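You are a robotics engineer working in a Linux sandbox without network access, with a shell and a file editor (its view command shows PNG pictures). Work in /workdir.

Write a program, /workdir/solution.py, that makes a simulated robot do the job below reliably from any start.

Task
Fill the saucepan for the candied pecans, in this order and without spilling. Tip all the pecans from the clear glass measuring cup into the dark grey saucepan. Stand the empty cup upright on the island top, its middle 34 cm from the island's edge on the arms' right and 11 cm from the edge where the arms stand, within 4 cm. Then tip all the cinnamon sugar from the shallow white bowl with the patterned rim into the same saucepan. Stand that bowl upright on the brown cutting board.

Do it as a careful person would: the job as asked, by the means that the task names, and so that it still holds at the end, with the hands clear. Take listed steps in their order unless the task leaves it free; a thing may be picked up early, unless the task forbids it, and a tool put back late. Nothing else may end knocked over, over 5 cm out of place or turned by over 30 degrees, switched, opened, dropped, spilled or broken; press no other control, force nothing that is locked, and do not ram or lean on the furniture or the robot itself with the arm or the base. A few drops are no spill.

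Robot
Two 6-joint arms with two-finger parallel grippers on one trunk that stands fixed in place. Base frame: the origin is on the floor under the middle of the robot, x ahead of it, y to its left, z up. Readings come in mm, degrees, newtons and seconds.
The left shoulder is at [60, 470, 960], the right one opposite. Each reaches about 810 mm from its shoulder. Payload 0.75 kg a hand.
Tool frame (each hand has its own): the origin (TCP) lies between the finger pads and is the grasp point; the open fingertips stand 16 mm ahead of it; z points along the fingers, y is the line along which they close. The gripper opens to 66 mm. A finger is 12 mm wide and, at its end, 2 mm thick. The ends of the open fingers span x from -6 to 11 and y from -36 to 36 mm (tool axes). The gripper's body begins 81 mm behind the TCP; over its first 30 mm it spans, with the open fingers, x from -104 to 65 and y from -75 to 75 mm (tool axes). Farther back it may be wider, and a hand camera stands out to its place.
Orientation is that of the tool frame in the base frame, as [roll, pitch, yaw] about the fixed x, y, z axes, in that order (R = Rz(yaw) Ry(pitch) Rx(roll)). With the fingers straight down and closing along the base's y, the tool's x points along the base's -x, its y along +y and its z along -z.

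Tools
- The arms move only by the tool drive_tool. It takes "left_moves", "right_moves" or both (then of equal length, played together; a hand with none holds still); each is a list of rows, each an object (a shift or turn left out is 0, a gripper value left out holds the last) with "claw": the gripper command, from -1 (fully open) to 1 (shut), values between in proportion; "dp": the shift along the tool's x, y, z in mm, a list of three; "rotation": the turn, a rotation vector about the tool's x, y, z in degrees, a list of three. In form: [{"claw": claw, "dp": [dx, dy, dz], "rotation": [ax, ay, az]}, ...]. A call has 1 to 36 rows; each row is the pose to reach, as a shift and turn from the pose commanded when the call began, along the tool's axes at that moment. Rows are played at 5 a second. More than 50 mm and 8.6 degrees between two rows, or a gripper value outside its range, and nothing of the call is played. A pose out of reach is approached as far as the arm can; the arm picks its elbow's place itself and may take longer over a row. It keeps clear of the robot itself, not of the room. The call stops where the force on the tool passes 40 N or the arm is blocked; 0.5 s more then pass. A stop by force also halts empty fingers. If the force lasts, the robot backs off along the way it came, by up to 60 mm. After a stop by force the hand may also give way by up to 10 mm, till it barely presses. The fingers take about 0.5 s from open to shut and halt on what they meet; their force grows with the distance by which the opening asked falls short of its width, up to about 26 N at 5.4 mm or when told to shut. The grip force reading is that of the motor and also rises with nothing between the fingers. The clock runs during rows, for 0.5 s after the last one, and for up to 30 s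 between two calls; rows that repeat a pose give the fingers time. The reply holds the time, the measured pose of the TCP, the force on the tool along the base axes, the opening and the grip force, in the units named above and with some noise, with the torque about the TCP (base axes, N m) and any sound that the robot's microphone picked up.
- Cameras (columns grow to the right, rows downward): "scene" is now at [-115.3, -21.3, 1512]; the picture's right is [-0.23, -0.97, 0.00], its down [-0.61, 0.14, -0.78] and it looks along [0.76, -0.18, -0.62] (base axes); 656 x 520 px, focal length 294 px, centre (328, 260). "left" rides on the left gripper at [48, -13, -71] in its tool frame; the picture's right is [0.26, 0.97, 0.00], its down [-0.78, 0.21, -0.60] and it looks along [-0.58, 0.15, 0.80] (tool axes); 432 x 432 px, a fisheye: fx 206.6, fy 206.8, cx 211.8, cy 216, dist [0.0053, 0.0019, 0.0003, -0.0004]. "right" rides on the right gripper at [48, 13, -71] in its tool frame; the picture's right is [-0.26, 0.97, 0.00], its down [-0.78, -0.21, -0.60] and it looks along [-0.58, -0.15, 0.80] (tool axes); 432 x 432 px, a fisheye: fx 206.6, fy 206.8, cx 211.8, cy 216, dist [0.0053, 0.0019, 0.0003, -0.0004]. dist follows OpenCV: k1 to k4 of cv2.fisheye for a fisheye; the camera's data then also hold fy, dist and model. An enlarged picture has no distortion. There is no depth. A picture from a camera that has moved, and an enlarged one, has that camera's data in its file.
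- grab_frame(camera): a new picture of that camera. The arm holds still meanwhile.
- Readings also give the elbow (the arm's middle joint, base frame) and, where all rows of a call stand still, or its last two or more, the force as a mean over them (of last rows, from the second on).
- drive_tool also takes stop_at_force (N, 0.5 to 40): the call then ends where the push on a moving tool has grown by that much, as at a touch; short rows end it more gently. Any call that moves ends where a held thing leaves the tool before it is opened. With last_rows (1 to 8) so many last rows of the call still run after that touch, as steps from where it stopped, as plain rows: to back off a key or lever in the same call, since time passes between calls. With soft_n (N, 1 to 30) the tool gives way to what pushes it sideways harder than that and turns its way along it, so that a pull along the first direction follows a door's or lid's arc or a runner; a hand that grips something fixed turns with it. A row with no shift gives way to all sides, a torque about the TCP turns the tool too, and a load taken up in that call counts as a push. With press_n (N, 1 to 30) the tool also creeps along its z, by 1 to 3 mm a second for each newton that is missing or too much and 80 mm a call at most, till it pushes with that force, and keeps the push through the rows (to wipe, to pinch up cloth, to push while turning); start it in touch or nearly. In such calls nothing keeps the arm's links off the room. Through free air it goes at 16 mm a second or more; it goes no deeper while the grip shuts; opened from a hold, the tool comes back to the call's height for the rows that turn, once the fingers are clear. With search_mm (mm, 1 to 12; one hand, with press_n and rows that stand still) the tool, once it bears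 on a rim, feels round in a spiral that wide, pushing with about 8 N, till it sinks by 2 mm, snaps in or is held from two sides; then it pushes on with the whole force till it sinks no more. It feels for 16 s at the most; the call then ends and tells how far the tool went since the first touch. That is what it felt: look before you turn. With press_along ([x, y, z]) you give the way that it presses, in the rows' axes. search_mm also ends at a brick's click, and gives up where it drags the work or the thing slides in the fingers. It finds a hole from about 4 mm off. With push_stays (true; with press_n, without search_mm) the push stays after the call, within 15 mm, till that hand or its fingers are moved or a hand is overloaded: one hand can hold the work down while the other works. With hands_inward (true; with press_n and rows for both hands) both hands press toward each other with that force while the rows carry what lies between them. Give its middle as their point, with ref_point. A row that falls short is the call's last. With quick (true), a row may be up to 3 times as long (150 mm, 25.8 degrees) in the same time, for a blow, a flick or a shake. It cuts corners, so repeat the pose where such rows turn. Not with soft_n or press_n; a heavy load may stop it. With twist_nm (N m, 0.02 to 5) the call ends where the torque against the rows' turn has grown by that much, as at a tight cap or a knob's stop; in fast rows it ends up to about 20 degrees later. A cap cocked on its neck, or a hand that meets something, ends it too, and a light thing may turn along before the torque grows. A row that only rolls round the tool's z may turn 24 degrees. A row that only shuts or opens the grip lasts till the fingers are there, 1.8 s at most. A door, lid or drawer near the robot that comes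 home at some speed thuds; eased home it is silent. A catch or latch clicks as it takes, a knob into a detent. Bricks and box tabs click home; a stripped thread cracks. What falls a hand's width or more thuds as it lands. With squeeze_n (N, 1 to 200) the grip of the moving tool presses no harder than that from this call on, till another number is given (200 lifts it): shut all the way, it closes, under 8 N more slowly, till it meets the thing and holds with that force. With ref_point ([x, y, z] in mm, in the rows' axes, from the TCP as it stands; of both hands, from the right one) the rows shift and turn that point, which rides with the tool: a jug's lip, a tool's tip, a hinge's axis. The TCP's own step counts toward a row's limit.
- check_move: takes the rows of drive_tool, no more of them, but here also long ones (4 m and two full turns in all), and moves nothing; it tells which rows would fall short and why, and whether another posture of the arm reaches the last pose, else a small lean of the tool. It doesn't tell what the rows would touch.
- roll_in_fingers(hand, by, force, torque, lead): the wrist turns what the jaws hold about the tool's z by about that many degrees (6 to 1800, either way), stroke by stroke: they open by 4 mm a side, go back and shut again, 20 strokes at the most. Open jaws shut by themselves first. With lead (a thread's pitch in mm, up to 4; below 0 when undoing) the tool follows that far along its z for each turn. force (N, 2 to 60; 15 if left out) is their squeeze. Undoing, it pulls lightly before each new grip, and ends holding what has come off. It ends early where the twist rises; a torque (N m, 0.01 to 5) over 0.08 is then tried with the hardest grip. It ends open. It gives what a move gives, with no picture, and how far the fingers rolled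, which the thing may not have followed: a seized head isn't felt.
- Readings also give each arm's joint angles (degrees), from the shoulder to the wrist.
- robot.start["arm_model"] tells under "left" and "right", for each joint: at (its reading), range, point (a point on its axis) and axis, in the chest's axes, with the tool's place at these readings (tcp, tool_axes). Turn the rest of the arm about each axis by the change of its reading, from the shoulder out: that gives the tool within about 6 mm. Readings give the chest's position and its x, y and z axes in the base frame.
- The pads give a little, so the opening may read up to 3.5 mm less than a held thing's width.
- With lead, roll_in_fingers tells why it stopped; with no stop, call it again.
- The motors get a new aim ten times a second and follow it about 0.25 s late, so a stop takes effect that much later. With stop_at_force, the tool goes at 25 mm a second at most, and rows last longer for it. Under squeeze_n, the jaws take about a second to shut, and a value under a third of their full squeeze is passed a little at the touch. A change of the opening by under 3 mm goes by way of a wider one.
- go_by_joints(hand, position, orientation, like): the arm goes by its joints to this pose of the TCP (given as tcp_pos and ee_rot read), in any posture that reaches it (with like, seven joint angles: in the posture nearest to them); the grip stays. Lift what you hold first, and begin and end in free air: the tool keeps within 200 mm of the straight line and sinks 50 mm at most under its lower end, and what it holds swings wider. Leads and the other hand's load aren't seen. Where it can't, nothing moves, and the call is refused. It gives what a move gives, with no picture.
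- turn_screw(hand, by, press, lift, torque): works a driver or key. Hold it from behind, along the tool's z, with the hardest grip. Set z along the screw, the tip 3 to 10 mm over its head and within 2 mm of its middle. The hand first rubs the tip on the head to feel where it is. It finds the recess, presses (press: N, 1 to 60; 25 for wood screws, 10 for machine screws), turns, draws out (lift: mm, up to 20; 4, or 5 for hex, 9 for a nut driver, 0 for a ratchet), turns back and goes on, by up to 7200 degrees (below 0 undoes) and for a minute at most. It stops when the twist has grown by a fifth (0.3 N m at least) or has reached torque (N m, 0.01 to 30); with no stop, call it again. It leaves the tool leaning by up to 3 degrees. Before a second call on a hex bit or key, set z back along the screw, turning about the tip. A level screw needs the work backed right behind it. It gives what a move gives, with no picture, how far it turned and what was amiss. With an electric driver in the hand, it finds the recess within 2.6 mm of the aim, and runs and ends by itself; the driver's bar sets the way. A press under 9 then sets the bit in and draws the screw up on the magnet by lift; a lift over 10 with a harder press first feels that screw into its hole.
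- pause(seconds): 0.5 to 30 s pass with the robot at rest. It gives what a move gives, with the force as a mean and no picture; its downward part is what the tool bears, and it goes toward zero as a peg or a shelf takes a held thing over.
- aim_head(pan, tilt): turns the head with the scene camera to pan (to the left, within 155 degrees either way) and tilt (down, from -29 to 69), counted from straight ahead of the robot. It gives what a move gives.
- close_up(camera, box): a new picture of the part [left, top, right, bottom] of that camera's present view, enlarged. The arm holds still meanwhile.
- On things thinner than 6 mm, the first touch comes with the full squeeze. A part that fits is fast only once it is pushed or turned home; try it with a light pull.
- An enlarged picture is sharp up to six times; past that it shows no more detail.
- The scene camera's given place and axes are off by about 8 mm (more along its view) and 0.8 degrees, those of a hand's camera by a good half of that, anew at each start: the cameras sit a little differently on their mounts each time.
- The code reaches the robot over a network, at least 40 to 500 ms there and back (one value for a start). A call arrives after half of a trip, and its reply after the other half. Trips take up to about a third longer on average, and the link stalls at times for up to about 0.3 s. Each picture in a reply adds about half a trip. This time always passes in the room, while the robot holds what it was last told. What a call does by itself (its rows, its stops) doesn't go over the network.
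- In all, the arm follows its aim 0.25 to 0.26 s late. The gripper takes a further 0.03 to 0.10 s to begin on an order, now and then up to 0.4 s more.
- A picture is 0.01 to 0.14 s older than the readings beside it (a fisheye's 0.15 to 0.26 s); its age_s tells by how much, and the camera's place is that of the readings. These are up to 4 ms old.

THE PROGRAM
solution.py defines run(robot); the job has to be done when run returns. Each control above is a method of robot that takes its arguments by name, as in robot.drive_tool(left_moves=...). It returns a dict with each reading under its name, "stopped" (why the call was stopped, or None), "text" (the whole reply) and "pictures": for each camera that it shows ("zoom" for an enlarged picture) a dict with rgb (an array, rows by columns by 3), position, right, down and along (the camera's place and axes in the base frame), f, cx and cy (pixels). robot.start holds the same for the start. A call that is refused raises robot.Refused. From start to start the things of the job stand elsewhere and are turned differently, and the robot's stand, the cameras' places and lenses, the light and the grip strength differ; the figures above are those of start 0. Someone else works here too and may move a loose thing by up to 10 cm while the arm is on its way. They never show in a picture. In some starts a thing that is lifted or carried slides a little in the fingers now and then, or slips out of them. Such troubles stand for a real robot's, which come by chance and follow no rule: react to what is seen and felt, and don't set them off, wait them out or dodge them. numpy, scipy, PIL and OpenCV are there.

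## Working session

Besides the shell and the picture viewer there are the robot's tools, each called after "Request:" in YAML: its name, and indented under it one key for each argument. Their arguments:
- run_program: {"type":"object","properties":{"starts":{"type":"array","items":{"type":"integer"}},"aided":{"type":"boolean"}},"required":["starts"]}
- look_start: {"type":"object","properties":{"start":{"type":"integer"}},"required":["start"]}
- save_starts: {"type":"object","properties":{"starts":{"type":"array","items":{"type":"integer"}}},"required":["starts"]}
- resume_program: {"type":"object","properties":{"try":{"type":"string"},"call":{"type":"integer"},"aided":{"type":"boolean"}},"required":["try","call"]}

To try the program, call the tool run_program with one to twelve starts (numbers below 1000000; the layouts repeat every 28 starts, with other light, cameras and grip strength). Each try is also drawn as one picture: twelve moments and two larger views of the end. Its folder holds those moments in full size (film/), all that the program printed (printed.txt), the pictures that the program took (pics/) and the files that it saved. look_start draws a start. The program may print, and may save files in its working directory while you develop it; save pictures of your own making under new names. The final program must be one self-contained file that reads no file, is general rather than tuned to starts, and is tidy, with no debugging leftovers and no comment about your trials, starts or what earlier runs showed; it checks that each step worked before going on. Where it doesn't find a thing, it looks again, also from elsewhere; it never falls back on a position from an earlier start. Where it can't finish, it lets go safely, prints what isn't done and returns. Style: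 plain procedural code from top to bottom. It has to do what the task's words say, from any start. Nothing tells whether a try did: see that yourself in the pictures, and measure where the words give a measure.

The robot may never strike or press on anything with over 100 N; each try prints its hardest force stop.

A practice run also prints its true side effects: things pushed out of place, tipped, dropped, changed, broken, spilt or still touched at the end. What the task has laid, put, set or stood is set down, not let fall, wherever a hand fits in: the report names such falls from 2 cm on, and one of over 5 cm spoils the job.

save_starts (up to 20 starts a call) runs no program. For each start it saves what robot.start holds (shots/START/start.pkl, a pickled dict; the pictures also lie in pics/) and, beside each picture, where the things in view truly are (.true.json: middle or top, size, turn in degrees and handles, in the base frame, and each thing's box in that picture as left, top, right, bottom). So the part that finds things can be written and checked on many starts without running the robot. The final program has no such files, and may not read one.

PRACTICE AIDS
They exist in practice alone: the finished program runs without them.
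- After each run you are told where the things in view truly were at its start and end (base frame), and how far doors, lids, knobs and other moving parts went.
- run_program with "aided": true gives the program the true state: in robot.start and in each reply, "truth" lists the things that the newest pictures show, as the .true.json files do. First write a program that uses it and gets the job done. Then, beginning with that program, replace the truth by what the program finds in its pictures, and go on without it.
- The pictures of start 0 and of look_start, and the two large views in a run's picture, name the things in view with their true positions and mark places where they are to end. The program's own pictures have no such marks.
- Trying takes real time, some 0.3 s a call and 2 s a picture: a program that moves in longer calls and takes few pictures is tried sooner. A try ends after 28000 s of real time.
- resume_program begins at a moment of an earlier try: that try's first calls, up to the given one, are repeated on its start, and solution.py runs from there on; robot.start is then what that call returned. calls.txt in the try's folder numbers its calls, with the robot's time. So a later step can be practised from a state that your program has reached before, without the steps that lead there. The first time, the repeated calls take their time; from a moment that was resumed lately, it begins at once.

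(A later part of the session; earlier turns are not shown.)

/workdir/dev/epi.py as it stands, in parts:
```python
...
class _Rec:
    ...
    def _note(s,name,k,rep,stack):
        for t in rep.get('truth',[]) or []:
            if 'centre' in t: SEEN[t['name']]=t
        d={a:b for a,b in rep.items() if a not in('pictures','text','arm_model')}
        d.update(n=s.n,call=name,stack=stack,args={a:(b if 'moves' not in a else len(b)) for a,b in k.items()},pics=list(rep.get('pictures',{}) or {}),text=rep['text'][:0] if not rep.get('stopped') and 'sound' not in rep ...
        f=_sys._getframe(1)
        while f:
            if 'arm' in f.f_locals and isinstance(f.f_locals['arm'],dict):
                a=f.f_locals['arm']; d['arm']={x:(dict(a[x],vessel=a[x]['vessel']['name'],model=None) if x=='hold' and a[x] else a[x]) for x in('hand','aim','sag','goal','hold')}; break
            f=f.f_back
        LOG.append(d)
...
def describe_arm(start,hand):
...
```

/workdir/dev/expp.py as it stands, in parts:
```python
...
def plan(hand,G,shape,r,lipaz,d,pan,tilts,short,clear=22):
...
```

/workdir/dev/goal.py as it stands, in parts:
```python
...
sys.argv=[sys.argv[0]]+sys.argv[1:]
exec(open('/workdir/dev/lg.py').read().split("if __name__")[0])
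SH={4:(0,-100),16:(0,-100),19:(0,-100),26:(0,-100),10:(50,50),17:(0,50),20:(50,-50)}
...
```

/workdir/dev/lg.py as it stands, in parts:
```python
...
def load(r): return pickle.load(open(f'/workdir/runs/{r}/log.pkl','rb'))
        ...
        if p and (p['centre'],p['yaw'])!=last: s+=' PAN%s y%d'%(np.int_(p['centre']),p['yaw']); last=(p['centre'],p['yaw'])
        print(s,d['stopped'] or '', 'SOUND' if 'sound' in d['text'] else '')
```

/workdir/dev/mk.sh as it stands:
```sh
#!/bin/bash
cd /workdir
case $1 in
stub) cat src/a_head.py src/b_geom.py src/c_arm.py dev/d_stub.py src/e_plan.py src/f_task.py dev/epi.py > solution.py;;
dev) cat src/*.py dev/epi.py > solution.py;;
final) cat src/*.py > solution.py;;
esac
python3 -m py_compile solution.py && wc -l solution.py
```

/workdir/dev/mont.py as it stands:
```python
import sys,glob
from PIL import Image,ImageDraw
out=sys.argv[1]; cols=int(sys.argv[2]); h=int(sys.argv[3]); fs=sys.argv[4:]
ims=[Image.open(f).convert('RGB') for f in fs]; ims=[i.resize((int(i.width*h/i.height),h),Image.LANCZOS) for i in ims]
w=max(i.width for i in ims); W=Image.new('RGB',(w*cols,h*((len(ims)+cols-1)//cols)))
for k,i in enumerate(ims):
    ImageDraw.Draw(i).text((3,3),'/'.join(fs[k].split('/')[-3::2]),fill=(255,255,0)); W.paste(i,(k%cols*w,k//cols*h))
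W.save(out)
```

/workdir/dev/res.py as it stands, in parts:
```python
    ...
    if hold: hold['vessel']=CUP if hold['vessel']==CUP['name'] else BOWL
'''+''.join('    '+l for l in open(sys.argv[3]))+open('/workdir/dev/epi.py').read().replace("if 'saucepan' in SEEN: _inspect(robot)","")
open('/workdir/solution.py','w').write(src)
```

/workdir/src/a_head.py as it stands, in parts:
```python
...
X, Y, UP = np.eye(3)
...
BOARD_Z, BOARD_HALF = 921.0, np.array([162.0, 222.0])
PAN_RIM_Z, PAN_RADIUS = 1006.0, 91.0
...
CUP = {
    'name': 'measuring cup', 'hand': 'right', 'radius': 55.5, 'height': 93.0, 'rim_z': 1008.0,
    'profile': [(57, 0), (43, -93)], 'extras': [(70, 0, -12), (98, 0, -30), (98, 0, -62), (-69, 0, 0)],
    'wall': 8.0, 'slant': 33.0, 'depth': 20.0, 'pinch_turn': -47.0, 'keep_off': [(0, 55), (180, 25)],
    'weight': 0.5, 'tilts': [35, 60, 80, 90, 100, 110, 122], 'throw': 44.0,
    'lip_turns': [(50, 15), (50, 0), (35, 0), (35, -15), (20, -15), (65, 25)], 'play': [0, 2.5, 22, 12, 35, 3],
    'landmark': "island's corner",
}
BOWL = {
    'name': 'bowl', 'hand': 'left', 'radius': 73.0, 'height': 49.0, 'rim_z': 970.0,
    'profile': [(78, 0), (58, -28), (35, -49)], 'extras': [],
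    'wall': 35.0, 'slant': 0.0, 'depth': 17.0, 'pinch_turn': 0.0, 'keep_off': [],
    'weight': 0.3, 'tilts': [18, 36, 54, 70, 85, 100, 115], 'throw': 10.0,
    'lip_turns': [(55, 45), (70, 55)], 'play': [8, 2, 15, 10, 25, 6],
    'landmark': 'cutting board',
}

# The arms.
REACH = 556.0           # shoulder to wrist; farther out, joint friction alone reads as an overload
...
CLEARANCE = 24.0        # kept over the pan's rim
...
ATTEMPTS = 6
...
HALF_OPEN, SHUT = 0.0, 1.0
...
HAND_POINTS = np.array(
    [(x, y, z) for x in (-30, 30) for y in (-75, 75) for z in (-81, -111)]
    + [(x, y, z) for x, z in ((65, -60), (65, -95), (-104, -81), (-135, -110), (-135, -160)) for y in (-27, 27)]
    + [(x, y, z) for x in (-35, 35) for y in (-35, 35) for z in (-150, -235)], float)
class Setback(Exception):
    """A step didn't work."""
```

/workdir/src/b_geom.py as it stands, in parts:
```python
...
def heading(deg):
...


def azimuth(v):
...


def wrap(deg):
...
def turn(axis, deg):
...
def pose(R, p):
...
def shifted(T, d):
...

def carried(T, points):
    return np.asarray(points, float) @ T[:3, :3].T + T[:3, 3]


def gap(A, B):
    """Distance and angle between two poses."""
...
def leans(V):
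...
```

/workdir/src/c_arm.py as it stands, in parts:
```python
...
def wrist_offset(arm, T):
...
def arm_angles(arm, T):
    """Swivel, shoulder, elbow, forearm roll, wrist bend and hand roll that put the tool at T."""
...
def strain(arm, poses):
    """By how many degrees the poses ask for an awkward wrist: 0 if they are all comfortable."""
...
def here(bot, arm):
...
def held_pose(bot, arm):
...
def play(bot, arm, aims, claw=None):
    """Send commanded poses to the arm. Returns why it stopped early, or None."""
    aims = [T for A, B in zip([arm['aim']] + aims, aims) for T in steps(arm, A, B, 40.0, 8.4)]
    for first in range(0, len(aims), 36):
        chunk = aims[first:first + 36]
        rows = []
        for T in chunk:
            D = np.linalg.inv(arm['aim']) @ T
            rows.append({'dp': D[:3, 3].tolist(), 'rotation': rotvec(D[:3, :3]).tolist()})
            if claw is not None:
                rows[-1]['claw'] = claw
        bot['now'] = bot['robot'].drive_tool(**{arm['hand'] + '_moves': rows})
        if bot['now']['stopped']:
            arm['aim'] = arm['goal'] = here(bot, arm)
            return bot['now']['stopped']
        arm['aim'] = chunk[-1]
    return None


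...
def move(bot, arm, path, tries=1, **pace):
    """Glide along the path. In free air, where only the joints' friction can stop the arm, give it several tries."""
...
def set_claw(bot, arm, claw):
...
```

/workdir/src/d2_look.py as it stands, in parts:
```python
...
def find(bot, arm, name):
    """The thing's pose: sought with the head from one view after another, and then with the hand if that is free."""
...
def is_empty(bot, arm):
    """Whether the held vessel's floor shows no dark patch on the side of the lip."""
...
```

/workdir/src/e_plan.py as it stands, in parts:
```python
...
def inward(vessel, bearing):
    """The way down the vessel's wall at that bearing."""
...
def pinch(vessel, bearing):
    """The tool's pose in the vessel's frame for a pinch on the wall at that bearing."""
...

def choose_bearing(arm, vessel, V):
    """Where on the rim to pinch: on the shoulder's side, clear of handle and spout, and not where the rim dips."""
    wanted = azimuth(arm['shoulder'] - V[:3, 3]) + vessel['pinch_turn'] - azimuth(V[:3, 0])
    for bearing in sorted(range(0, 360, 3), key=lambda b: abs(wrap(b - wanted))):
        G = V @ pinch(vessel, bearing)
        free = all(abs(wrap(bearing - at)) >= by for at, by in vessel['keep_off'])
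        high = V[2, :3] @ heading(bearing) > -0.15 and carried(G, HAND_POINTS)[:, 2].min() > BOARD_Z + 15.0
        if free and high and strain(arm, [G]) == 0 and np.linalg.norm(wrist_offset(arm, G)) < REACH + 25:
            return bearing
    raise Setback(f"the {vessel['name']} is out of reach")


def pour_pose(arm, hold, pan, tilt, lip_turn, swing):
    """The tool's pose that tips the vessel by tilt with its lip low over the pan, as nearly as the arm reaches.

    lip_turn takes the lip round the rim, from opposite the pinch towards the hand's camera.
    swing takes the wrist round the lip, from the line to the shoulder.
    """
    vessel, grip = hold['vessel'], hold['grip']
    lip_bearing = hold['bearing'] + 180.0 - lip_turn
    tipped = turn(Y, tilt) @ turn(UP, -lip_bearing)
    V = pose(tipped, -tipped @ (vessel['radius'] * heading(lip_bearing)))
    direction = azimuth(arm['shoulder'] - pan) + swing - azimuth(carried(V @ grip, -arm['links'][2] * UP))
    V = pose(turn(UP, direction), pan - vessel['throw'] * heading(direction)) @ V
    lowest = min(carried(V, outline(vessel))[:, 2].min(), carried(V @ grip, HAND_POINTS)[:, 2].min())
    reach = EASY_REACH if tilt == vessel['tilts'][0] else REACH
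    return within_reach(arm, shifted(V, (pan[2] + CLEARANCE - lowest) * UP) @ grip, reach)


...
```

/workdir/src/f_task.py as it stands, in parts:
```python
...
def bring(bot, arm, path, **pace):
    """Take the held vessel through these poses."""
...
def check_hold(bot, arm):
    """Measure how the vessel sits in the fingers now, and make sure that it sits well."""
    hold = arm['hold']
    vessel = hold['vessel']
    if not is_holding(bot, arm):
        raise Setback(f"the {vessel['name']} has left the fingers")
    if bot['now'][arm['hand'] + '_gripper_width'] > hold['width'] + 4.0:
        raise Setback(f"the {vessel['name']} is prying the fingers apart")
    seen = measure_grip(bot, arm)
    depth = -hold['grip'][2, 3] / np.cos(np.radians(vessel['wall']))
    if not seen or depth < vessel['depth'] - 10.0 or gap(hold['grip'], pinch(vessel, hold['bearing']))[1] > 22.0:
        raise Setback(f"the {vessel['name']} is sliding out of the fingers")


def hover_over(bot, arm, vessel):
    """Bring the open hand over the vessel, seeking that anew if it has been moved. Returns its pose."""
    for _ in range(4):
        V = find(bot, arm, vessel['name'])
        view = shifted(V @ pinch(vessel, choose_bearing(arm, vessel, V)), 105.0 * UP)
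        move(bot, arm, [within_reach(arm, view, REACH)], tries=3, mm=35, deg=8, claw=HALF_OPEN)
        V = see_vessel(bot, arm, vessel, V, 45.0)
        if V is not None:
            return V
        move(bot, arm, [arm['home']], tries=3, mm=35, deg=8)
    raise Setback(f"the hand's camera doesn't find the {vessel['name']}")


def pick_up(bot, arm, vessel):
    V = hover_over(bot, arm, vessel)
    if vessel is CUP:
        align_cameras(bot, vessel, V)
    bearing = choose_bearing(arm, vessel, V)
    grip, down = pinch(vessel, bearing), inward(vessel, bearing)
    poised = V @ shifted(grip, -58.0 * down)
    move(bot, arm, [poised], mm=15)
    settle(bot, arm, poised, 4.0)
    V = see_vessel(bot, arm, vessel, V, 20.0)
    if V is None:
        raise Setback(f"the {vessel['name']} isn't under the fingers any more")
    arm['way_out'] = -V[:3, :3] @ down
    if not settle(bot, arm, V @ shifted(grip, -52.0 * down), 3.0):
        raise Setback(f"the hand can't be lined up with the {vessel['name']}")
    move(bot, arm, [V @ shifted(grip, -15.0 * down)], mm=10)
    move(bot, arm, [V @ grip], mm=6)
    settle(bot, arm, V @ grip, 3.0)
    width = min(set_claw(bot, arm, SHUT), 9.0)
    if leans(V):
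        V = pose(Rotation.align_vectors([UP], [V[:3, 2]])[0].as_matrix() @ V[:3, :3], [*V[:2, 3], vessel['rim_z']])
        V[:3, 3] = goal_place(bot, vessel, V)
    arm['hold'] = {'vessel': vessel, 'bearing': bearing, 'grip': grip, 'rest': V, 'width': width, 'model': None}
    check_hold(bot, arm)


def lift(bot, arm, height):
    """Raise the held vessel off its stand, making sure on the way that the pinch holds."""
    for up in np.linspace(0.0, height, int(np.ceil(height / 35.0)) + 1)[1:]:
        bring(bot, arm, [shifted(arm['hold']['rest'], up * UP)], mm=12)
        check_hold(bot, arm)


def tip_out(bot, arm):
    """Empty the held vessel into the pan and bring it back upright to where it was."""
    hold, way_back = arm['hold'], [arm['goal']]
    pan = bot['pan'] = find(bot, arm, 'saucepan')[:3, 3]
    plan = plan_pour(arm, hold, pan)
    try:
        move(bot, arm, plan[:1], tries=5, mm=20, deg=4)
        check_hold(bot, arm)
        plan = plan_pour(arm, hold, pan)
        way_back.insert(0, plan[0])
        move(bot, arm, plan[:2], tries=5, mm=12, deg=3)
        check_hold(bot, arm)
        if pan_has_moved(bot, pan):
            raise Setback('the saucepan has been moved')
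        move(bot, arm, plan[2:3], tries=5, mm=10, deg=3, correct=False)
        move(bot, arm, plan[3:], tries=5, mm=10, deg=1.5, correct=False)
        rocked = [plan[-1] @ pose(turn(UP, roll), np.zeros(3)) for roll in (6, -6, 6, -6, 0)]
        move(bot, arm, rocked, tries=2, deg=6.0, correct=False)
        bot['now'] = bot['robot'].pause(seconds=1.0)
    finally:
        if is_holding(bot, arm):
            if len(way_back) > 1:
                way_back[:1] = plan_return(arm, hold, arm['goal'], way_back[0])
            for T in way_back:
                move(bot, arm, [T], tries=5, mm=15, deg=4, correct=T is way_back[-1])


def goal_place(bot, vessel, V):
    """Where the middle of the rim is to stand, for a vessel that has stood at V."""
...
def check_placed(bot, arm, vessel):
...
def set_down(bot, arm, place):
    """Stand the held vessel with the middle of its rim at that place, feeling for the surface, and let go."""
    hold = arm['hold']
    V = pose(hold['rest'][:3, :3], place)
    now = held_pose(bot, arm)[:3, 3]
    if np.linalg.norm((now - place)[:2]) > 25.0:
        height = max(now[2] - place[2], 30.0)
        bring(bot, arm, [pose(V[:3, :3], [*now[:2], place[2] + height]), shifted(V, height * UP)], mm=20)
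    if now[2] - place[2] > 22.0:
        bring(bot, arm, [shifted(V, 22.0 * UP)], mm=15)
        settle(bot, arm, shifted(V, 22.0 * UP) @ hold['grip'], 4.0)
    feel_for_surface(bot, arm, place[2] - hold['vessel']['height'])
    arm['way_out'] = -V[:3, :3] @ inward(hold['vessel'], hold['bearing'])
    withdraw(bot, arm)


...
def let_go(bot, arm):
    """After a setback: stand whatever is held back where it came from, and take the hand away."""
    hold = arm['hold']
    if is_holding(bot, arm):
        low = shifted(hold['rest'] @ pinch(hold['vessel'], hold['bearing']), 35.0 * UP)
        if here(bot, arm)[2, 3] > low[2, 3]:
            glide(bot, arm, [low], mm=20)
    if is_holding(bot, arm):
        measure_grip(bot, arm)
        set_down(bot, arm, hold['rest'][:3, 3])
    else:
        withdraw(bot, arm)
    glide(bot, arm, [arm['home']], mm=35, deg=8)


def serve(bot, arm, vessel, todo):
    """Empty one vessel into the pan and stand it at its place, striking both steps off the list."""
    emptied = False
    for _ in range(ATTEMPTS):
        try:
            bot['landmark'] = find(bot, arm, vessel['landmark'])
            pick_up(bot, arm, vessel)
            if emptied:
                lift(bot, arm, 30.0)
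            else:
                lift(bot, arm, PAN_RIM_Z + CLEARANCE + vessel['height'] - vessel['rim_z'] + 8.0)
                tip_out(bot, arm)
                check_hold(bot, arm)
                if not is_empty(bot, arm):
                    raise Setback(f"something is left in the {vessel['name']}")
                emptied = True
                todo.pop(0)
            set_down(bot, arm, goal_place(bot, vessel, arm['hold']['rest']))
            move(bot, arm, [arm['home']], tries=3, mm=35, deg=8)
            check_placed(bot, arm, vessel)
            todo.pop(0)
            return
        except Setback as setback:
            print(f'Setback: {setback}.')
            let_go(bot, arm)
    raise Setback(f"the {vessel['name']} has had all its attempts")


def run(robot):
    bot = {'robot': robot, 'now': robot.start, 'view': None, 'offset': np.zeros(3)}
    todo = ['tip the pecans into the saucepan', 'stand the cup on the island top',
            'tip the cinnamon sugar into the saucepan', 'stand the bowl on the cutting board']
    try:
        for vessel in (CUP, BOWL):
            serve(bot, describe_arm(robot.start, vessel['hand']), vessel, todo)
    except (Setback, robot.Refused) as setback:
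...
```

Request:
resume_program:
  try: "019_start30"
  call: 83
  aided: true

```text
start 30: the program ran to its end; ended at 110 s after 4 calls; force stops 0; side effects: none; picture: runs/028_start30/film.png
truly, at the start (base frame, mm): glass measuring cup middle [484.0, -179.0, 961.0], turned -75.0 degrees; saucepan middle [548.0, 47.0, 988.0], turned 0.0 degrees; island top middle [940.0, 427.0, 898.0], turned 90.0 degrees; patterned bowl middle [584.0, 250.0, 946.0], turned 175.0 degrees
truly, at the end (base frame, mm): glass measuring cup middle [405.0, -161.0, 961.0], turned -50.0 degrees; saucepan middle [547.0, 46.0, 988.0], turned 2.0 degrees; island top middle [940.0, 427.0, 898.0], turned 90.0 degrees; patterned bowl middle [467.0, 182.0, 958.0], turned -136.0 degrees
---
{'stopped': None, 'time_s': 106.5, 'left_tcp_pos': [300.2, 476.3, 1154.6], 'left_ee_rot': [178.5, 0.4, -50.8], 'left_ft_force': [9.0, -1.3, 7.5], 'left_ft_torque': [-0.02, 0.4, -0.01], 'left_gripper_width': 33.0, 'left_grip_force': 0.0, 'left_joint angles': [-2.0, -18.9, 0.0, 91.2, 0.7, 109.1, 127.4], 'left_elbow': [19.1, 469.0, 1263.1], "left joints allow a turn about the tool's z of": [300.0, -40.0], 'chest position': [0.1, 0.1, 960.0], 'chest axes': [[1.0, 0.0, 0.0], [0.0, 1.0, 0.0], [0.0, 0.0, 1.0]], 'head pan, tilt': [-0.1, 45.1]}
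time_s: 106.5
left_tcp_pos: [300.2, 476.3, 1154.6]
left_ee_rot: [178.5, 0.4, -50.8]
left_ft_force: [9.0, -1.3, 7.5]
left_ft_torque: [-0.02, 0.4, -0.01]
left_gripper_width: 33.0
left_grip_force: 0.0
left_joint angles: [-2.0, -18.9, 0.0, 91.2, 0.7, 109.1, 127.4]
left_elbow: [19.1, 469.0, 1263.1]
right_tcp_pos: [300.7, -470.2, 1166.0]
right_ee_rot: [179.1, 0.1, 179.9]
right_ft_force: [-0.5, 0.4, -0.7]
right_ft_torque: [-0.01, -0.1, 0.0]
right_gripper_width: 32.8
right_grip_force: 0.1
right_joint angles: [-0.8, -19.0, 0.0, 89.0, 0.9, 110.0, -0.4]
right_elbow: [19.1, -469.1, 1262.9]
left joints allow a turn about the tool's z of: [300.0, -40.0]
chest position: [0.1, 0.1, 960.0]
chest axes: [[1.0,
----
{'stopped': None, 'time_s': 110.2, 'left_tcp_pos': [299.7, 476.3, 1154.5], 'left_ee_rot': [-179.6, -1.4, -170.5], 'left_ft_force': [10.1, 0.1, 7.7], 'left_ft_torque': [0.0, 0.16, 0.06], 'left_gripper_width': 33.0, 'left_grip_force': 0.1, 'left_joint angles': [-2.0, -19.0, 0.0, 91.3, 0.6, 109.0, 7.7], 'left_elbow': [19.1, 469.0, 1263.1], "left joints allow a turn about the tool's z of": [180.0, -160.0], 'chest position': [0.1, 0.1, 960.0], 'chest axes': [[1.0, 0.0, 0.0], [0.0, 1.0, 0.0], [0.0, 0.0, 1.0]], 'head pan, tilt': [-0.1, 45.1]}
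time_s: 110.2
left_tcp_pos: [299.7, 476.3, 1154.5]
left_ee_rot: [-179.6, -1.4, -170.5]
left_ft_force: [10.1, 0.1, 7.7]
left_ft_torque: [0.0, 0.16, 0.06]
left_gripper_width: 33.0
left_grip_force: 0.1
left_joint angles: [-2.0, -19.0, 0.0, 91.3, 0.6, 109.0, 7.7]
left_elbow: [19.1, 469.0, 1263.1]
right_tcp_pos: [300.6, -470.2, 1166.0]
right_ee_rot: [179.1, 0.1, 179.9]
right_ft_force: [-0.7, 0.2, -1.0]
right_ft_torque: [0.01, -0.04, -0.02]
right_gripper_width: 32.8
right_grip_force: 0.1
right_joint angles: [-0.8, -19.0, 0.0, 89.0, 0.9, 110.0, -0.4]
right_elbow: [19.1, -469.1, 1262.9]
left joints allow a turn about the tool's z of: [180.0, -160.0]
chest position: [0.1, 0.1, 960.0]
chest axes: [[1.
----
```

```bash
cd /workdir; grep -v "^right_\|^chest\|^left_\(ft\|grip\|elbow\)" runs/028_start30/printed.txt | cut -c1-330 | head -24
```

```text
{'stopped': None, 'time_s': 103.6, 'left_tcp_pos': [300.5, 474.5, 1154.4], 'left_ee_rot': [179.0, 1.2, -20.0], 'left_ft_force': [3.0, -0.6, -3.7], 'left_ft_torque': [0.09, -0.36, 0.04], 'left_gripper_width': 33.0, 'left_grip_force': 0.1, 'left_joint angles': [-1.5, -18.8, 0.0, 91.2, 0.6, 109.1, 158.6], 'left_elbow': [20.0, 468.8
time_s: 103.6
left_tcp_pos: [300.5, 474.5, 1154.4]
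left_ee_rot: [179.0, 1.2, -20.0]
left_joint angles: [-1.5, -18.8, 0.0, 91.2, 0.6, 109.1, 158.6]
left joints allow a turn about the tool's z of: [330.0, -10.0]
----
{'stopped': None, 'time_s': 104.8, 'left_tcp_pos': [300.4, 475.4, 1154.5], 'left_ee_rot': [179.3, 1.4, -3.2], 'left_ft_force': [6.2, -0.8, 1.8], 'left_ft_torque': [0.09, -0.1, 0.02], 'left_gripper_width': 33.0, 'left_grip_force': 0.0, 'left_joint angles': [-1.9, -18.8, 0.0, 91.2, 0.6, 109.1, 175.1], 'left_elbow': [20.0, 468.8, 1
time_s: 104.8
left_tcp_pos: [300.4, 475.4, 1154.5]
left_ee_rot: [179.3, 1.4, -3.2]
left_joint angles: [-1.9, -18.8, 0.0, 91.2, 0.6, 109.1, 175.1]
left hand out of reach, approached as far as the arm can: row 3 (row 3: joint 6 at its end (1 is at the shoulder); short by 1.0 mm and 7.0 degrees)
rig
----
{'stopped': None, 'time_s': 106.5, 'left_tcp_pos': [300.2, 476.3, 1154.6], 'left_ee_rot': [178.5, 0.4, -50.8], 'left_ft_force': [9.0, -1.3, 7.5], 'left_ft_torque': [-0.02, 0.4, -0.01], 'left_gripper_width': 33.0, 'left_grip_force': 0.0, 'left_joint angles': [-2.0, -18.9, 0.0, 91.2, 0.7, 109.1, 127.4], 'left_elbow': [19.1, 469.0,
time_s: 106.5
left_tcp_pos: [300.2, 476.3, 1154.6]
left_ee_rot: [178.5, 0.4, -50.8]
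left_joint angles: [-2.0, -18.9, 0.0, 91.2, 0.7, 109.1, 127.4]
left joints allow a turn about the tool's z of: [300.0, -40.0]
----
{'stopped': None, 'time_s': 110.2, 'left_tcp_pos': [299.7, 476.3, 1154.5], 'left_ee_rot': [-179.6, -1.4, -170.5], 'left_ft_force': [10.1, 0.1, 7.7], 'left_ft_torque': [0.0, 0.16, 0.06], 'left_gripper_width': 33.0, 'left_grip_force': 0.1, 'left_joint angles': [-2.0, -19.0, 0.0, 91.3, 0.6, 109.0, 7.7], 'left_elbow': [19.1, 469.0, 
time_s: 110.2
```

```bash
cd /workdir; python3 - <<'E'
p='src/c_arm.py'; s=open(p).read()
s=s.replace('''        if bot['now']['stopped']:
            arm['aim'] = arm['goal'] = here(bot, arm)
            return bot['now']['stopped']
''','''        if bot['now']['stopped'] or 'out of reach' in bot['now']['text']:
            arm['aim'] = arm['goal'] = here(bot, arm)
            return bot['now']['stopped'] or 'at the end of its reach'
''')
open(p,'w').write(s)
p='src/e_plan.py'; s=open(p).read()
a=s.index('def choose_bearing'); b=s.index('def pour_pose')
s=s[:a]+'''def choose_pinch(arm, vessel, V):
    """The bearing and the pinch: on the shoulder's side, clear of handle and spout, and not where the rim dips.

    A leaning vessel is only stood up with it, so then the hand may also be turned over.
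    """
    wanted = azimuth(arm['shoulder'] - V[:3, 3]) + vessel['pinch_turn'] - azimuth(V[:3, 0])
    bearings = sorted(range(0, 360, 3), key=lambda b: abs(wrap(b - wanted)))
    for bearing, roll in itertools.product(bearings, (0, 180) if leans(V) else (0,)):
        grip = rolled(pinch(vessel, bearing), roll)
        G = V @ grip
        free = all(abs(wrap(bearing - at)) >= by for at, by in vessel['keep_off'])
        high = V[2, :3] @ heading(bearing) > -0.15 and carried(G, HAND_POINTS)[:, 2].min() > BOARD_Z + 15.0
        easy = strain(arm, [G]) == 0 and abs(arm_angles(arm, G)[5]) < 130.0
        if free and high and easy and np.linalg.norm(wrist_offset(arm, G)) < REACH + 25:
            return bearing, grip
    raise Setback(f"the {vessel['name']} is out of reach")


'''+s[b:]
open(p,'w').write(s)
p='src/b_geom.py'; s=open(p).read()
s=s.replace('''def carried(T''','''def rolled(T, deg):
    return pose(T[:3, :3] @ turn(UP, deg), T[:3, 3])


def carried(T''')
open(p,'w').write(s)
p='src/f_task.py'; s=open(p).read()
s=s.replace("V @ pinch(vessel, choose_bearing(arm, vessel, V))","V @ choose_pinch(arm, vessel, V)[1]")
s=s.replace('''    bearing = choose_bearing(arm, vessel, V)
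    grip, down = pinch(vessel, bearing), inward(vessel, bearing)
''','''    bearing, grip = choose_pinch(arm, vessel, V)
    down = inward(vessel, bearing)
''')
a=s.index("    width = min(set_claw"); b=s.index("def lift(")
s=s[:a]+'''    arm['hold'] = {'vessel': vessel, 'bearing': bearing, 'pinch': grip, 'grip': grip, 'rest': V, 'model': None,
                   'width': min(set_claw(bot, arm, SHUT), 9.0)}
    if leans(V):
        upright = Rotation.align_vectors([UP], [V[:3, 2]])[0].as_matrix() @ V[:3, :3]
        arm['hold']['rest'] = pose(upright, goal_place(bot, vessel, pose(upright, [*V[:2, 3], vessel['rim_z']])))
        raise Setback(f"the {vessel['name']} has to be stood upright first")
    check_hold(bot, arm)


'''+s[b:]
s=s.replace("gap(hold['grip'], pinch(vessel, hold['bearing']))","gap(hold['grip'], hold['pinch'])")
s=s.replace("hold['rest'] @ pinch(hold['vessel'], hold['bearing'])","hold['rest'] @ hold['pinch']")
s=s.replace("[plan[-1] @ pose(turn(UP, roll), np.zeros(3)) for roll","[rolled(plan[-1], roll) for roll")
s=s.replace('''    now = held_pose(bot, arm)[:3, 3]
    if np.linalg.norm((now - place)[:2]) > 25.0:
        height = max(now[2] - place[2], 30.0)
        bring(bot, arm, [pose(V[:3, :3], [*now[:2], place[2] + height]), shifted(V, height * UP)], mm=20)
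    if now[2] - place[2] > 22.0:
''','''    now = held_pose(bot, arm)
    height = now[2, 3] - place[2]
    if np.linalg.norm(now[:2, 3] - place[:2]) > 25.0:
        bring(bot, arm, [shifted(now, max(30.0 - height, 0.0) * UP), shifted(V, max(height, 30.0) * UP)], mm=20)
    if held_pose(bot, arm)[2, 3] - place[2] > 22.0:
''')
a=s.index("def serve("); b=s.index("def run(")
s=s[:a]+'''def empty_into_pan(bot, arm):
    """Tip the held vessel out, a second time if need be. Tells whether it then looks empty."""
    vessel = arm['hold']['vessel']
    lift(bot, arm, PAN_RIM_Z + CLEARANCE + vessel['height'] - vessel['rim_z'] + 8.0)
    for _ in range(2):
        tip_out(bot, arm)
        check_hold(bot, arm)
        if is_empty(bot, arm):
            return True
    return False


def serve(bot, arm, vessel, todo):
    """Empty one vessel into the pan and stand it at its place, striking each step that has worked off the list."""
    poured = False
    for attempt in range(ATTEMPTS):
        try:
            if attempt:
                let_go(bot, arm)
            bot['landmark'] = find(bot, arm, vessel['landmark'])
            pick_up(bot, arm, vessel)
            if poured:
                lift(bot, arm, 30.0)
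            elif empty_into_pan(bot, arm):
                todo.remove(vessel['steps'][0])
            poured = True
            set_down(bot, arm, goal_place(bot, vessel, arm['hold']['rest']))
            move(bot, arm, [arm['home']], tries=3, mm=35, deg=8)
            check_placed(bot, arm, vessel)
            todo.remove(vessel['steps'][1])
            return
        except Setback as setback:
            print(f'Setback: {setback}.')
    let_go(bot, arm)
    raise Setback(f"the {vessel['name']} has had all its attempts")


def run(robot):
    bot = {'robot': robot, 'now': robot.start, 'view': None, 'offset': np.zeros(3)}
    todo = CUP['steps'] + BOWL['steps']
    try:
        for vessel in (CUP, BOWL):
            serve(bot, describe_arm(robot.start, vessel['hand']), vessel, todo)
    except (Setback, robot.Refused) as setback:
        print(f'Giving up, as {setback}.')
    print(f"Not done: {'; '.join(todo)}." if todo else 'Done.')
'''
open(p,'w').write(s)
p='src/a_head.py'; s=open(p).read()
s=s.replace('''    'landmark': "island's corner",
''','''    'landmark': "island's corner",
    'steps': ['tip all the pecans into the saucepan', 'stand the cup on the island top'],
''').replace('''    'landmark': 'cutting board',
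''','''    'landmark': 'cutting board',
    'steps': ['tip all the cinnamon sugar into the saucepan', 'stand the bowl on the cutting board'],
''')
open(p,'w').write(s)
p='dev/epi.py'; s=open(p).read()
s=s.replace("and 'sound' not in rep['text'] else","and 'sound' not in rep['text'] and 'out of reach' not in rep['text'] else")
open(p,'w').write(s)
p='dev/lg.py'; s=open(p).read()
s=s.replace("'SOUND' if 'sound' in d['text'] else '')","'SOUND' if 'sound' in d['text'] else '','SHORT' if 'out of reach' in d['text'] else '')")
open(p,'w').write(s)
E
python3 - <<'E'
import sys,os
sys.argv=['x']
exec(open('/workdir/dev/lg.py').read().split("if __name__")[0])
for r in sorted(glob.glob('/workdir/runs/02[015]_*')):
    L=load(os.path.basename(r)); s=''
    for d in L:
        if d['stack'][-3:-1]==['set_claw','play'] or ('set_claw' in d['stack'] and 'pick_up' in d['stack']):
            if 'pick_up' in d['stack']: s+=' %s'%np.round(d[d['arm']['hand']+'_joint angles'])[4:].astype(int)
    J=np.array([[d['left_joint angles'],d['right_joint angles']] for d in L if 'left_joint angles' in d])
    print(os.path.basename(r),s,'| max roll',np.abs(J[:,:,[4,6]]).max(0).round().ravel(),'bend',J[:,:,5].min(0).round(),J[:,:,5].max(0).round())
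E
cat > dev/body.py <<'E'
bot['pan']=np.array([460,47,1006.])
serve(bot,arm,BOWL,list(BOWL['steps']))
E
python3 dev/res.py 019_start30 83 dev/body.py
```

```text
020_start0  [ 24  40 -59] [12 26 78] | max roll [ 98. 152. 136.  62.] bend [21. 36.] [109. 109.]
020_start17  [ 26  42 -58] [ 26  44 -60] [16 30 78] | max roll [ 93. 162. 139.  61.] bend [28. 36.] [109. 109.]
021_start1  [ 29  43 -66] [-3 29 93] [-2 31 91] | max roll [101. 147. 138.  66.] bend [29. 37.] [110. 109.]
021_start10  [ 25  49 -56] [-7 26 97] | max roll [104. 146. 152.  65.] bend [26. 40.] [109. 109.]
021_start2  [ 25  41 -60] [11 32 80] | max roll [100. 152. 137.  62.] bend [29. 41.] [109. 110.]
021_start20  [ 23  47 -66] [-1 28 90] | max roll [122. 123. 153.  66.] bend [25. 35.] [109. 109.]
021_start3  [ 24  42 -60] [-2 30 91] | max roll [100. 147. 140.  60.] bend [23. 42.] [109. 109.]
021_start30  [ 27  43 -64] [10 31 80] [10 31 80] | max roll [ 97. 152. 137.  64.] bend [27. 43.] [109. 109.]
021_start31  [ 24  40 -60] [ 1 28 89] | max roll [ 98. 151. 126.  61.] bend [26. 38.] [109. 110.]
021_start4  [ 34  42 -73] [-2 34 93] | max roll [114. 120. 126.  78.] bend [31. 34.] [109. 110.]
021_start45  [ 23  45 -56] [16 31 78] | max roll [ 98. 155. 138.  60.] bend [28. 45.] [109. 109.]
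021_start5  [ 24  40 -55] [-6 27 95] | max roll [101. 147. 137.  58.] bend [26. 40.] [109. 110.]
021_start6  [ 24  43 -58] [11 29 80] | max roll [ 96. 147. 152.  59.] bend [26. 34.] [109. 109.]
021_start9  [ 23  40 -62] [12 27 78] | max roll [104. 147. 139.  63.] bend [25. 40.] [109. 109.]
025_start31  [ 24  40 -58] [-1 29 90] | max roll [ 99. 150. 138.  59.] bend [23. 40.] [109. 109.]
025_start48  [ 21  47 -63] [-1 28 90] | max roll [122. 121. 135.  64.] bend [28. 42.] [109. 110.]
```

Request:
resume_program:
  try: "019_start30"
  call: 83
  aided: true

```text
start 30: the program ran to its end; ended at 251 s after 110 calls; force stops 0; side effects: none; picture: runs/029_start30/film.png
truly, at the start (base frame, mm): glass measuring cup middle [484.0, -179.0, 961.0], turned -75.0 degrees; saucepan middle [548.0, 47.0, 988.0], turned 0.0 degrees; island top middle [940.0, 427.0, 898.0], turned 90.0 degrees; patterned bowl middle [584.0, 250.0, 946.0], turned 175.0 degrees
truly, at the end (base frame, mm): glass measuring cup middle [405.0, -161.0, 961.0], turned -50.0 degrees; saucepan middle [547.0, 46.0, 988.0], turned 2.0 degrees; island top middle [940.0, 427.0, 898.0], turned 90.0 degrees; patterned bowl middle [490.0, 222.0, 946.0], turned -134.0 degrees
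truly, parts that move: island top drawer slides from 0 (shut) to 390 (open) mm: 0 at the start, 0 to 0 on the way, 0 at the end
Setback: the bowl has to be stood upright first.
Setback: the bowl is sliding out of the fingers.
```

```bash
cd /workdir; python3 dev/lg.py 029_start30 | cut -c1-200 | head -60
```

```text
0 t99  p[ 301 -470 1166] F[-1 -1 -1] w32.8 V[ 405 -161  961] y-50 t0 z[ 915 1008] PAN[547  46 988] y2   
1 t100 find>aim_head p[ 303  474 1154] sag[-4.   1.4 -0.6  2.3] F[12 -1  7] w33.0 V[467 182 958] y-136 t36 z[ 876 1040]   
2    pic scene find>aim_head 
3    pic scene find  [0.57 [557 108 921] yaw-1 tilt0]
4    pic zoom pick_up>hover_over>find  [0.18 [505 174 957] yaw0 tilt0] [0.55 [451 194 981] yaw3 tilt35]
5 t104 pick_up>hover_over p[ 391  174 1085] sag[-4.   1.4 -0.6  2.3] F[ 0 -2  7] w33.0 V[467 182 958] y-136 t36 z[ 876 1040]   
6    pic left pick_up>hover_over>see_vessel  [0.57 [468 192 964] yaw4 tilt35] [0.57 [468 192 964] yaw4 tilt35]
7 t107 pick_up p[366 186 987] sag[-4.   0.4  0.6  2.2] F[0 0 6] w33.0 V[467 182 958] y-136 t36 z[ 876 1040]   
8    pic left pick_up>see_vessel  [0.33 [470 214 970] yaw3 tilt37] [0.33 [470 214 970] yaw3 tilt37]
9 t110 pick_up>settle p[375 212 989] sag[-2.7  0.1  0.2  2. ] F[  8 -12  -2] w33.0 V[467 182 958] y-136 t36 z[ 876 1040]   
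10 t111 pick_up p[403 197 967] sag[-4.  -0.1 -0.6  0.9] F[-8  7  2] w33.0 V[467 182 958] y-136 t36 z[ 876 1040]   
11 t112 pick_up p[410 192 956] sag[-4.   0.2  0.5  2.5] F[-10   7   1] w33.0 V[467 182 958] y-136 t36 z[ 876 1040]   
12 t114 pick_up>set_claw p[412 192 957] sag[-2.5  0.3  0.2 -1.3] F[-7  5  5] w5.2 V[467 181 958] y-136 t36 z[ 876 1040]   
13    pic left let_go>measure_grip  [0.24 [474 213 973] yaw1 tilt38] d19 y-2 h-3 t-1 s-179 [1.00 [474 213 973] yaw1 tilt37] d19 y-3 h-2 t-2 s-178
14 t118 let_go>set_down p[417 227 979] sag[-2.5  0.3  0.2 -1.3] F[-9 10 -5] w4.8 V[479 230 968] y-123 t1 z[942 994]   
15 t118 let_go>set_down p[420 228 976] sag[-2.4  0.7  0.3  2. ] F[ 1 -3  3] w4.8 V[482 232 966] y-123 t1 z[940 992]   
16 t119 let_go>set_down>feel_for_surface p[420 229 968] sag[-2.1  0.7  0.2  2. ] F[ 1 -1  3] w4.8 V[482 232 958] y-123 t1 z[932 984]   
17 t120 let_go>set_down>feel_for_surface p[420 229 960] sag[-2.1  0.7  0.2  2. ] F[ 1 -2  4] w4.8 V[482 232 950] y-123 t1 z[924 976]   
18 t121 let_go>set_down>feel_for_surface p[421 229 956] sag[-2.1  0.7  0.2  2. ] F[-1 -2  8] w4.8 V[483 231 946] y-123 t1 z[920 973]   
19 t122 let_go>set_down>feel_for_surface p[422 229 955] sag[-2.1  0.7  0.2  2. ] F[-2 -2 16] w4.8 V[484 231 947] y-123 t3 z[918 976]   
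20 t123 let_go>set_down>withdraw p[423 228 955] sag[ 0.   0.6 -0.3  0. ] F[-2 -2 -2] w4.8 V[484 230 947] y-123 t2 z[918 976]   
21 t125 let_go>set_down>withdraw>set_claw p[423 228 955] sag[ 0.   0.6 -0.3  0. ] F[ 3 -6  1] w32.8 V[486 230 946] y-123 t0 z[921 970]   
22 t126 let_go>set_down>withdraw p[410 226 978] sag[ 0.   0.6 -0.3  0. ] F[ 2 -1 -9] w32.8 V[486 230 946] y-123 t0 z[921 970]   
23 t127 let_go>set_down>withdraw p[ 389  222 1003] sag[-3.4 -0.1 -0.8  1.1] F[  1   0 -10] w32.8 V[486 230 946] y-123 t0 z[921 970]   
24 t128 let_go>set_down>withdraw p[ 388  222 1098] sag[-4.  -0.2 -1.1  1.7] F[ 1 -1 -9] w32.8 V[486 230 946] y-123 t0 z[921 970]   
25 t131 let_go p[ 301  471 1160] sag[-2.4 -0.  -1.5  1. ] F[ 3  0 -5] w32.8 V[486 230 946] y-123 t0 z[921 970]   
26    pic scene find  [0.54 [558 109 921] yaw-1 tilt0]
27    pic zoom pick_up>hover_over>find  [0.62 [477 232 968] yaw0 tilt0] [0.64 [473 231 972] yaw0 tilt1]
28 t135 pick_up>hover_over p[ 420  265 1062] sag[-4.   0.6 -0.2  3.4] F[0 1 6] w32.8 V[486 230 946] y-123 t0 z[921 970]   
29    pic left pick_up>hover_over>see_vessel  [0.46 [480 229 958] yaw-0 tilt3] [0.46 [480 229 958] yaw-0 tilt3]
30 t137 pick_up p[397 276 991] sag[-4.   0.2  0.2  2.9] F[12 -8  2] w32.8 V[486 230 946] y-123 t0 z[921 970]   
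31    pic left pick_up>see_vessel  [0.45 [481 238 957] yaw-0 tilt4] [0.45 [481 238 957] yaw-0 tilt4]
32 t139 pick_up>settle p[403 287 989] sag[-0.8  0.4 -0.2  2.6] F[-12   4  -4] w32.8 V[486 230 946] y-123 t0 z[921 970]   
33 t141 pick_up p[418 272 956] sag[-2.5  0.3 -0.2  3.7] F[-10   6   0] w32.8 V[486 230 946] y-123 t0 z[921 970]   
34 t142 pick_up p[426 269 946] sag[-0.6  0.6  0.1  3.6] F[-12   4   0] w32.8 V[486 230 946] y-123 t0 z[921 970]   
35 t144 pick_up>set_claw p[430 267 951] sag[-0.6  0.5  0.3  3.7] F[-6  1  3] w3.6 V[482 231 946] y-125 t2 z[920 973]   
36    pic left pick_up>measure_grip  [0.45 [480 238 961] yaw-1 tilt3] d13 y-6 h-0 t0 s1 [1.00 [480 238 962] yaw-1 tilt3] d13 y-6 h-0 t0 s1
37 t146 empty_into_pan>lift p[432 269 974] sag[-0.6  0.5  0.3  3.7] F[  3  -2 -11] w3.6 V[484 233 965] y-124 t3 z[936 994]   
38    pic left empty_into_pan>lift>measure_grip  [0.97 [483 240 981] yaw-1 tilt6] d12 y-6 h0 t-3 s0
39 t148 empty_into_pan>lift p[ 430  270 1005] sag[-1.9  1.1  0.9  2.1] F[  2   0 -13] w3.6 V[483 235 999] y-124 t1 z[ 972 1025]   
40    pic left empty_into_pan>lift>measure_grip  [0.98 [ 481  242 1013] yaw0 tilt4] d12 y-6 h0 t-2 s0
41 t150 empty_into_pan>lift p[ 429  270 1036] sag[-4.   1.  -0.2  4. ] F[  2   0 -12] w3.6 V[ 483  235 1029] y-123 t0 z[1004 1054]   
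42    pic left empty_into_pan>lift>measure_grip  [0.98 [ 480  241 1044] yaw0 tilt4] d11 y-7 h0 t-3 s0
43 t152 empty_into_pan>lift p[ 431  267 1068] sag[-4.   0.6 -1.   3.1] F[  3  -1 -12] w3.6 V[ 485  232 1057] y-124 t2 z[1030 1085]   
44    pic left empty_into_pan>lift>measure_grip  [0.97 [ 482  239 1076] yaw0 tilt4] d12 y-6 h0 t-3 s0
45    pic zoom empty_into_pan>tip_out>find  [0.93 [ 442   44 1006] yaw0 tilt0]
46 t156 empty_into_pan>tip_out p[ 362  129 1089] sag[-4.   0.6 -0.7  2.9] F[ -8  17 -12] w4.2 V[ 426  119 1062] y-102 t15 z[1010 1114]   
47    pic left empty_into_pan>tip_out>measure_grip  [0.54 [ 424  122 1078] yaw23 tilt16] d2 y-8 h6 t-9 s1
48 t160 empty_into_pan>tip_out p[ 432  266 1061] sag[-1.8  0.1 -0.8  1.1] F[14 -8  1] w4.2 V[ 486  224 1038] y-126 t8 z[ 999 1078]   
49 t161 let_go p[425 269 981] sag[-2.4  1.1 -0.1  2.1] F[ 0 -1  5] w4.2 V[478 224 958] y-129 t9 z[918 998]   
50    pic left let_go>measure_grip  [0.72 [477 233 975] yaw-6 tilt12] d1 y-8 h5 t-9 s0
51 t163 let_go>set_down>feel_for_surface p[426 269 972] sag[-2.9  1.   0.1  3. ] F[1 1 6] w4.2 V[479 224 950] y-129 t8 z[910 989]   
52 t164 let_go>set_down>feel_for_surface p[426 268 969] sag[-2.9  1.   0.1  3. ] F[-1  0 10] w4.2 V[480 223 949] y-129 t7 z[913 985]   
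53 t165 let_go>set_down>feel_for_surface p[427 268 964] sag[-2.9  1.   0.1  3. ] F[-1  1 12] w4.8 V[481 222 948] y-130 t5 z[916 981]   
54 t166 let_go>set_down>withdraw p[428 266 966] sag[ 0.   0.6 -0.3  0. ] F[-7  0 -3] w4.2 V[482 221 948] y-129 t5 z[916 980]   
55 t167 let_go>set_down>withdraw>set_claw p[428 267 967] sag[ 0.   0.6 -0.3  0. ] F[-6  2 -3] w33.2 V[480 220 946] y-129 t0 z[921 970]   
56 t169 let_go>set_down>withdraw p[418 277 987] sag[ 0.   0.6 -0.3  0. ] F[14 -7 -1] w33.2 V[480 220 946] y-129 t0 z[921 970]   
57 t170 let_go>set_down>withdraw p[ 401  288 1016] sag[-4.   0.6 -0.2  4.3] F[ 2  0 -9] w33.2 V[480 220 946] y-129 t0 z[921 970]   
58 t171 let_go>set_down>withdraw p[ 400  289 1099] sag[-4.   0.7  0.3  3.4] F[ 2  0 -9] w33.2 V[480 220 946] y-129 t0 z[921 970]   
59 t174 let_go p[ 302  474 1156] sag[-4.   0.5 -0.2  3.1] F[ 3 -1 -7] w33.2 V[480 220 946] y-129 t0 z[921 970]   
```

```bash
cd /workdir; cat runs/029_start30/printed.txt; python3 dev/lg.py 029_start30 | cut -c1-170 | sed -n '61,85p'; python3 dev/mont.py dev/m.png 2 450 $(ls runs/029_start30/pics/*_zoom.png | tail -2)
```

```text
Setback: the bowl has to be stood upright first.
Setback: the bowl is sliding out of the fingers.
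60    pic scene find  [0.54 [558 109 921] yaw-1 tilt0]
61    pic zoom pick_up>hover_over>find  [0.61 [470 221 970] yaw0 tilt0] [0.63 [467 220 973] yaw0 tilt1]
62 t178 pick_up>hover_over p[ 414  252 1066] sag[-4.   1.1 -0.6  2.5] F[2 1 7] w33.2 V[480 220 946] y-129 t0 z[921 970]   
63    pic left pick_up>hover_over>see_vessel  [0.47 [474 222 958] yaw-0 tilt4] [0.47 [474 222 958] yaw-0 tilt4]
64 t181 pick_up p[391 273 994] sag[-3.4  0.6  0.   2.4] F[12 -8  2] w33.2 V[480 220 946] y-129 t0 z[921 970]   
65    pic left pick_up>see_vessel  [0.47 [476 229 957] yaw-0 tilt4] [0.47 [476 229 956] yaw-0 tilt4]
66 t182 pick_up>settle p[399 278 989] sag[-4.   0.3 -0.3  4.3] F[-11   5  -2] w33.2 V[480 220 946] y-129 t0 z[921 970]   
67 t184 pick_up p[414 265 958] sag[-4.   0.2 -0.5  6. ] F[-10   6   0] w33.2 V[480 220 946] y-129 t0 z[921 970]   
68 t185 pick_up p[420 258 944] sag[-3.7  0.2  0.1  4.2] F[-3  3  3] w33.2 V[480 220 946] y-129 t0 z[921 970]   
69 t186 pick_up>set_claw p[424 256 949] sag[-1.3  0.4  0.2  3.5] F[0 1 6] w4.8 V[473 217 948] y-136 t4 z[916 979]   
70    pic left pick_up>measure_grip  [0.43 [471 225 961] yaw-3 tilt2] d12 y-8 h-3 t0 s4 [1.01 [471 225 962] yaw-3 tilt2] d13 y-8 h-2 t0 s4
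71 t189 empty_into_pan>lift p[427 260 973] sag[-1.3  0.4  0.2  3.5] F[  1  -2 -12] w4.2 V[476 223 965] y-136 t3 z[935 995]   
72    pic left empty_into_pan>lift>measure_grip  [0.95 [475 230 980] yaw-2 tilt4] d13 y-7 h-2 t-0 s6
73 t190 empty_into_pan>lift p[ 427  258 1006] sag[-3.6  0.8  0.3  2.9] F[  2   0 -12] w4.2 V[ 478  222 1000] y-133 t2 z[ 973 1027]   
74    pic left empty_into_pan>lift>measure_grip  [0.95 [ 476  229 1015] yaw-0 tilt4] d13 y-7 h-2 t-0 s6
75 t192 empty_into_pan>lift p[ 428  258 1034] sag[-4.   0.9  0.5  2.9] F[  2   0 -12] w4.2 V[ 480  224 1028] y-133 t1 z[1001 1054]   
76    pic left empty_into_pan>lift>measure_grip  [0.94 [ 477  230 1042] yaw0 tilt4] d13 y-8 h-2 t-0 s6
77 t194 empty_into_pan>lift p[ 426  257 1065] sag[-4.   1.1  0.3  2.2] F[  2  -2 -12] w4.2 V[ 478  222 1059] y-133 t1 z[1033 1085]   
78    pic left empty_into_pan>lift>measure_grip  [0.94 [ 475  228 1074] yaw-0 tilt4] d13 y-8 h-2 t-0 s6
79    pic zoom empty_into_pan>tip_out>find  [0.93 [ 442   44 1006] yaw0 tilt0]
80 t198 empty_into_pan>tip_out p[ 377  138 1088] sag[-4.   0.9  0.   3.2] F[ -8  15 -11] w4.2 V[ 434  120 1079] y-117 t19 z[1023 1136]   
81    pic left empty_into_pan>tip_out>measure_grip  [0.77 [ 431  122 1093] yaw17 tilt18] d14 y-8 h-1 t0 s7
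82 t202 empty_into_pan>tip_out p[ 412  144 1093] sag[-2.9  0.2 -1.1  1.4] F[-5  6 -4] w4.0 V[ 463  110 1077] y-146 t37 z[ 994 1161]   
83    pic left empty_into_pan>tip_out>measure_grip  [0.81 [ 458  108 1090] yaw-8 tilt34] d13 y-7 h-2 t-4 s9
84    pic zoom empty_into_pan>tip_out>pan_has_moved  [0.65 [ 440   46 1006] yaw0 tilt0] [0.65 [ 440   46 1006] yaw0 tilt0]
```

View /workdir/dev/m.png

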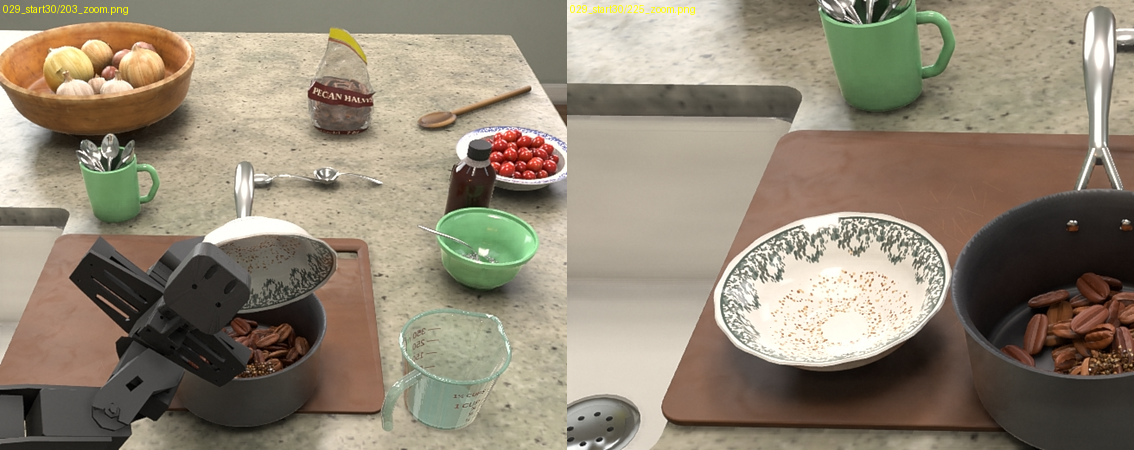

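```bash
cd /workdir; dev/mk.sh dev
```

```text
971 solution.py
```

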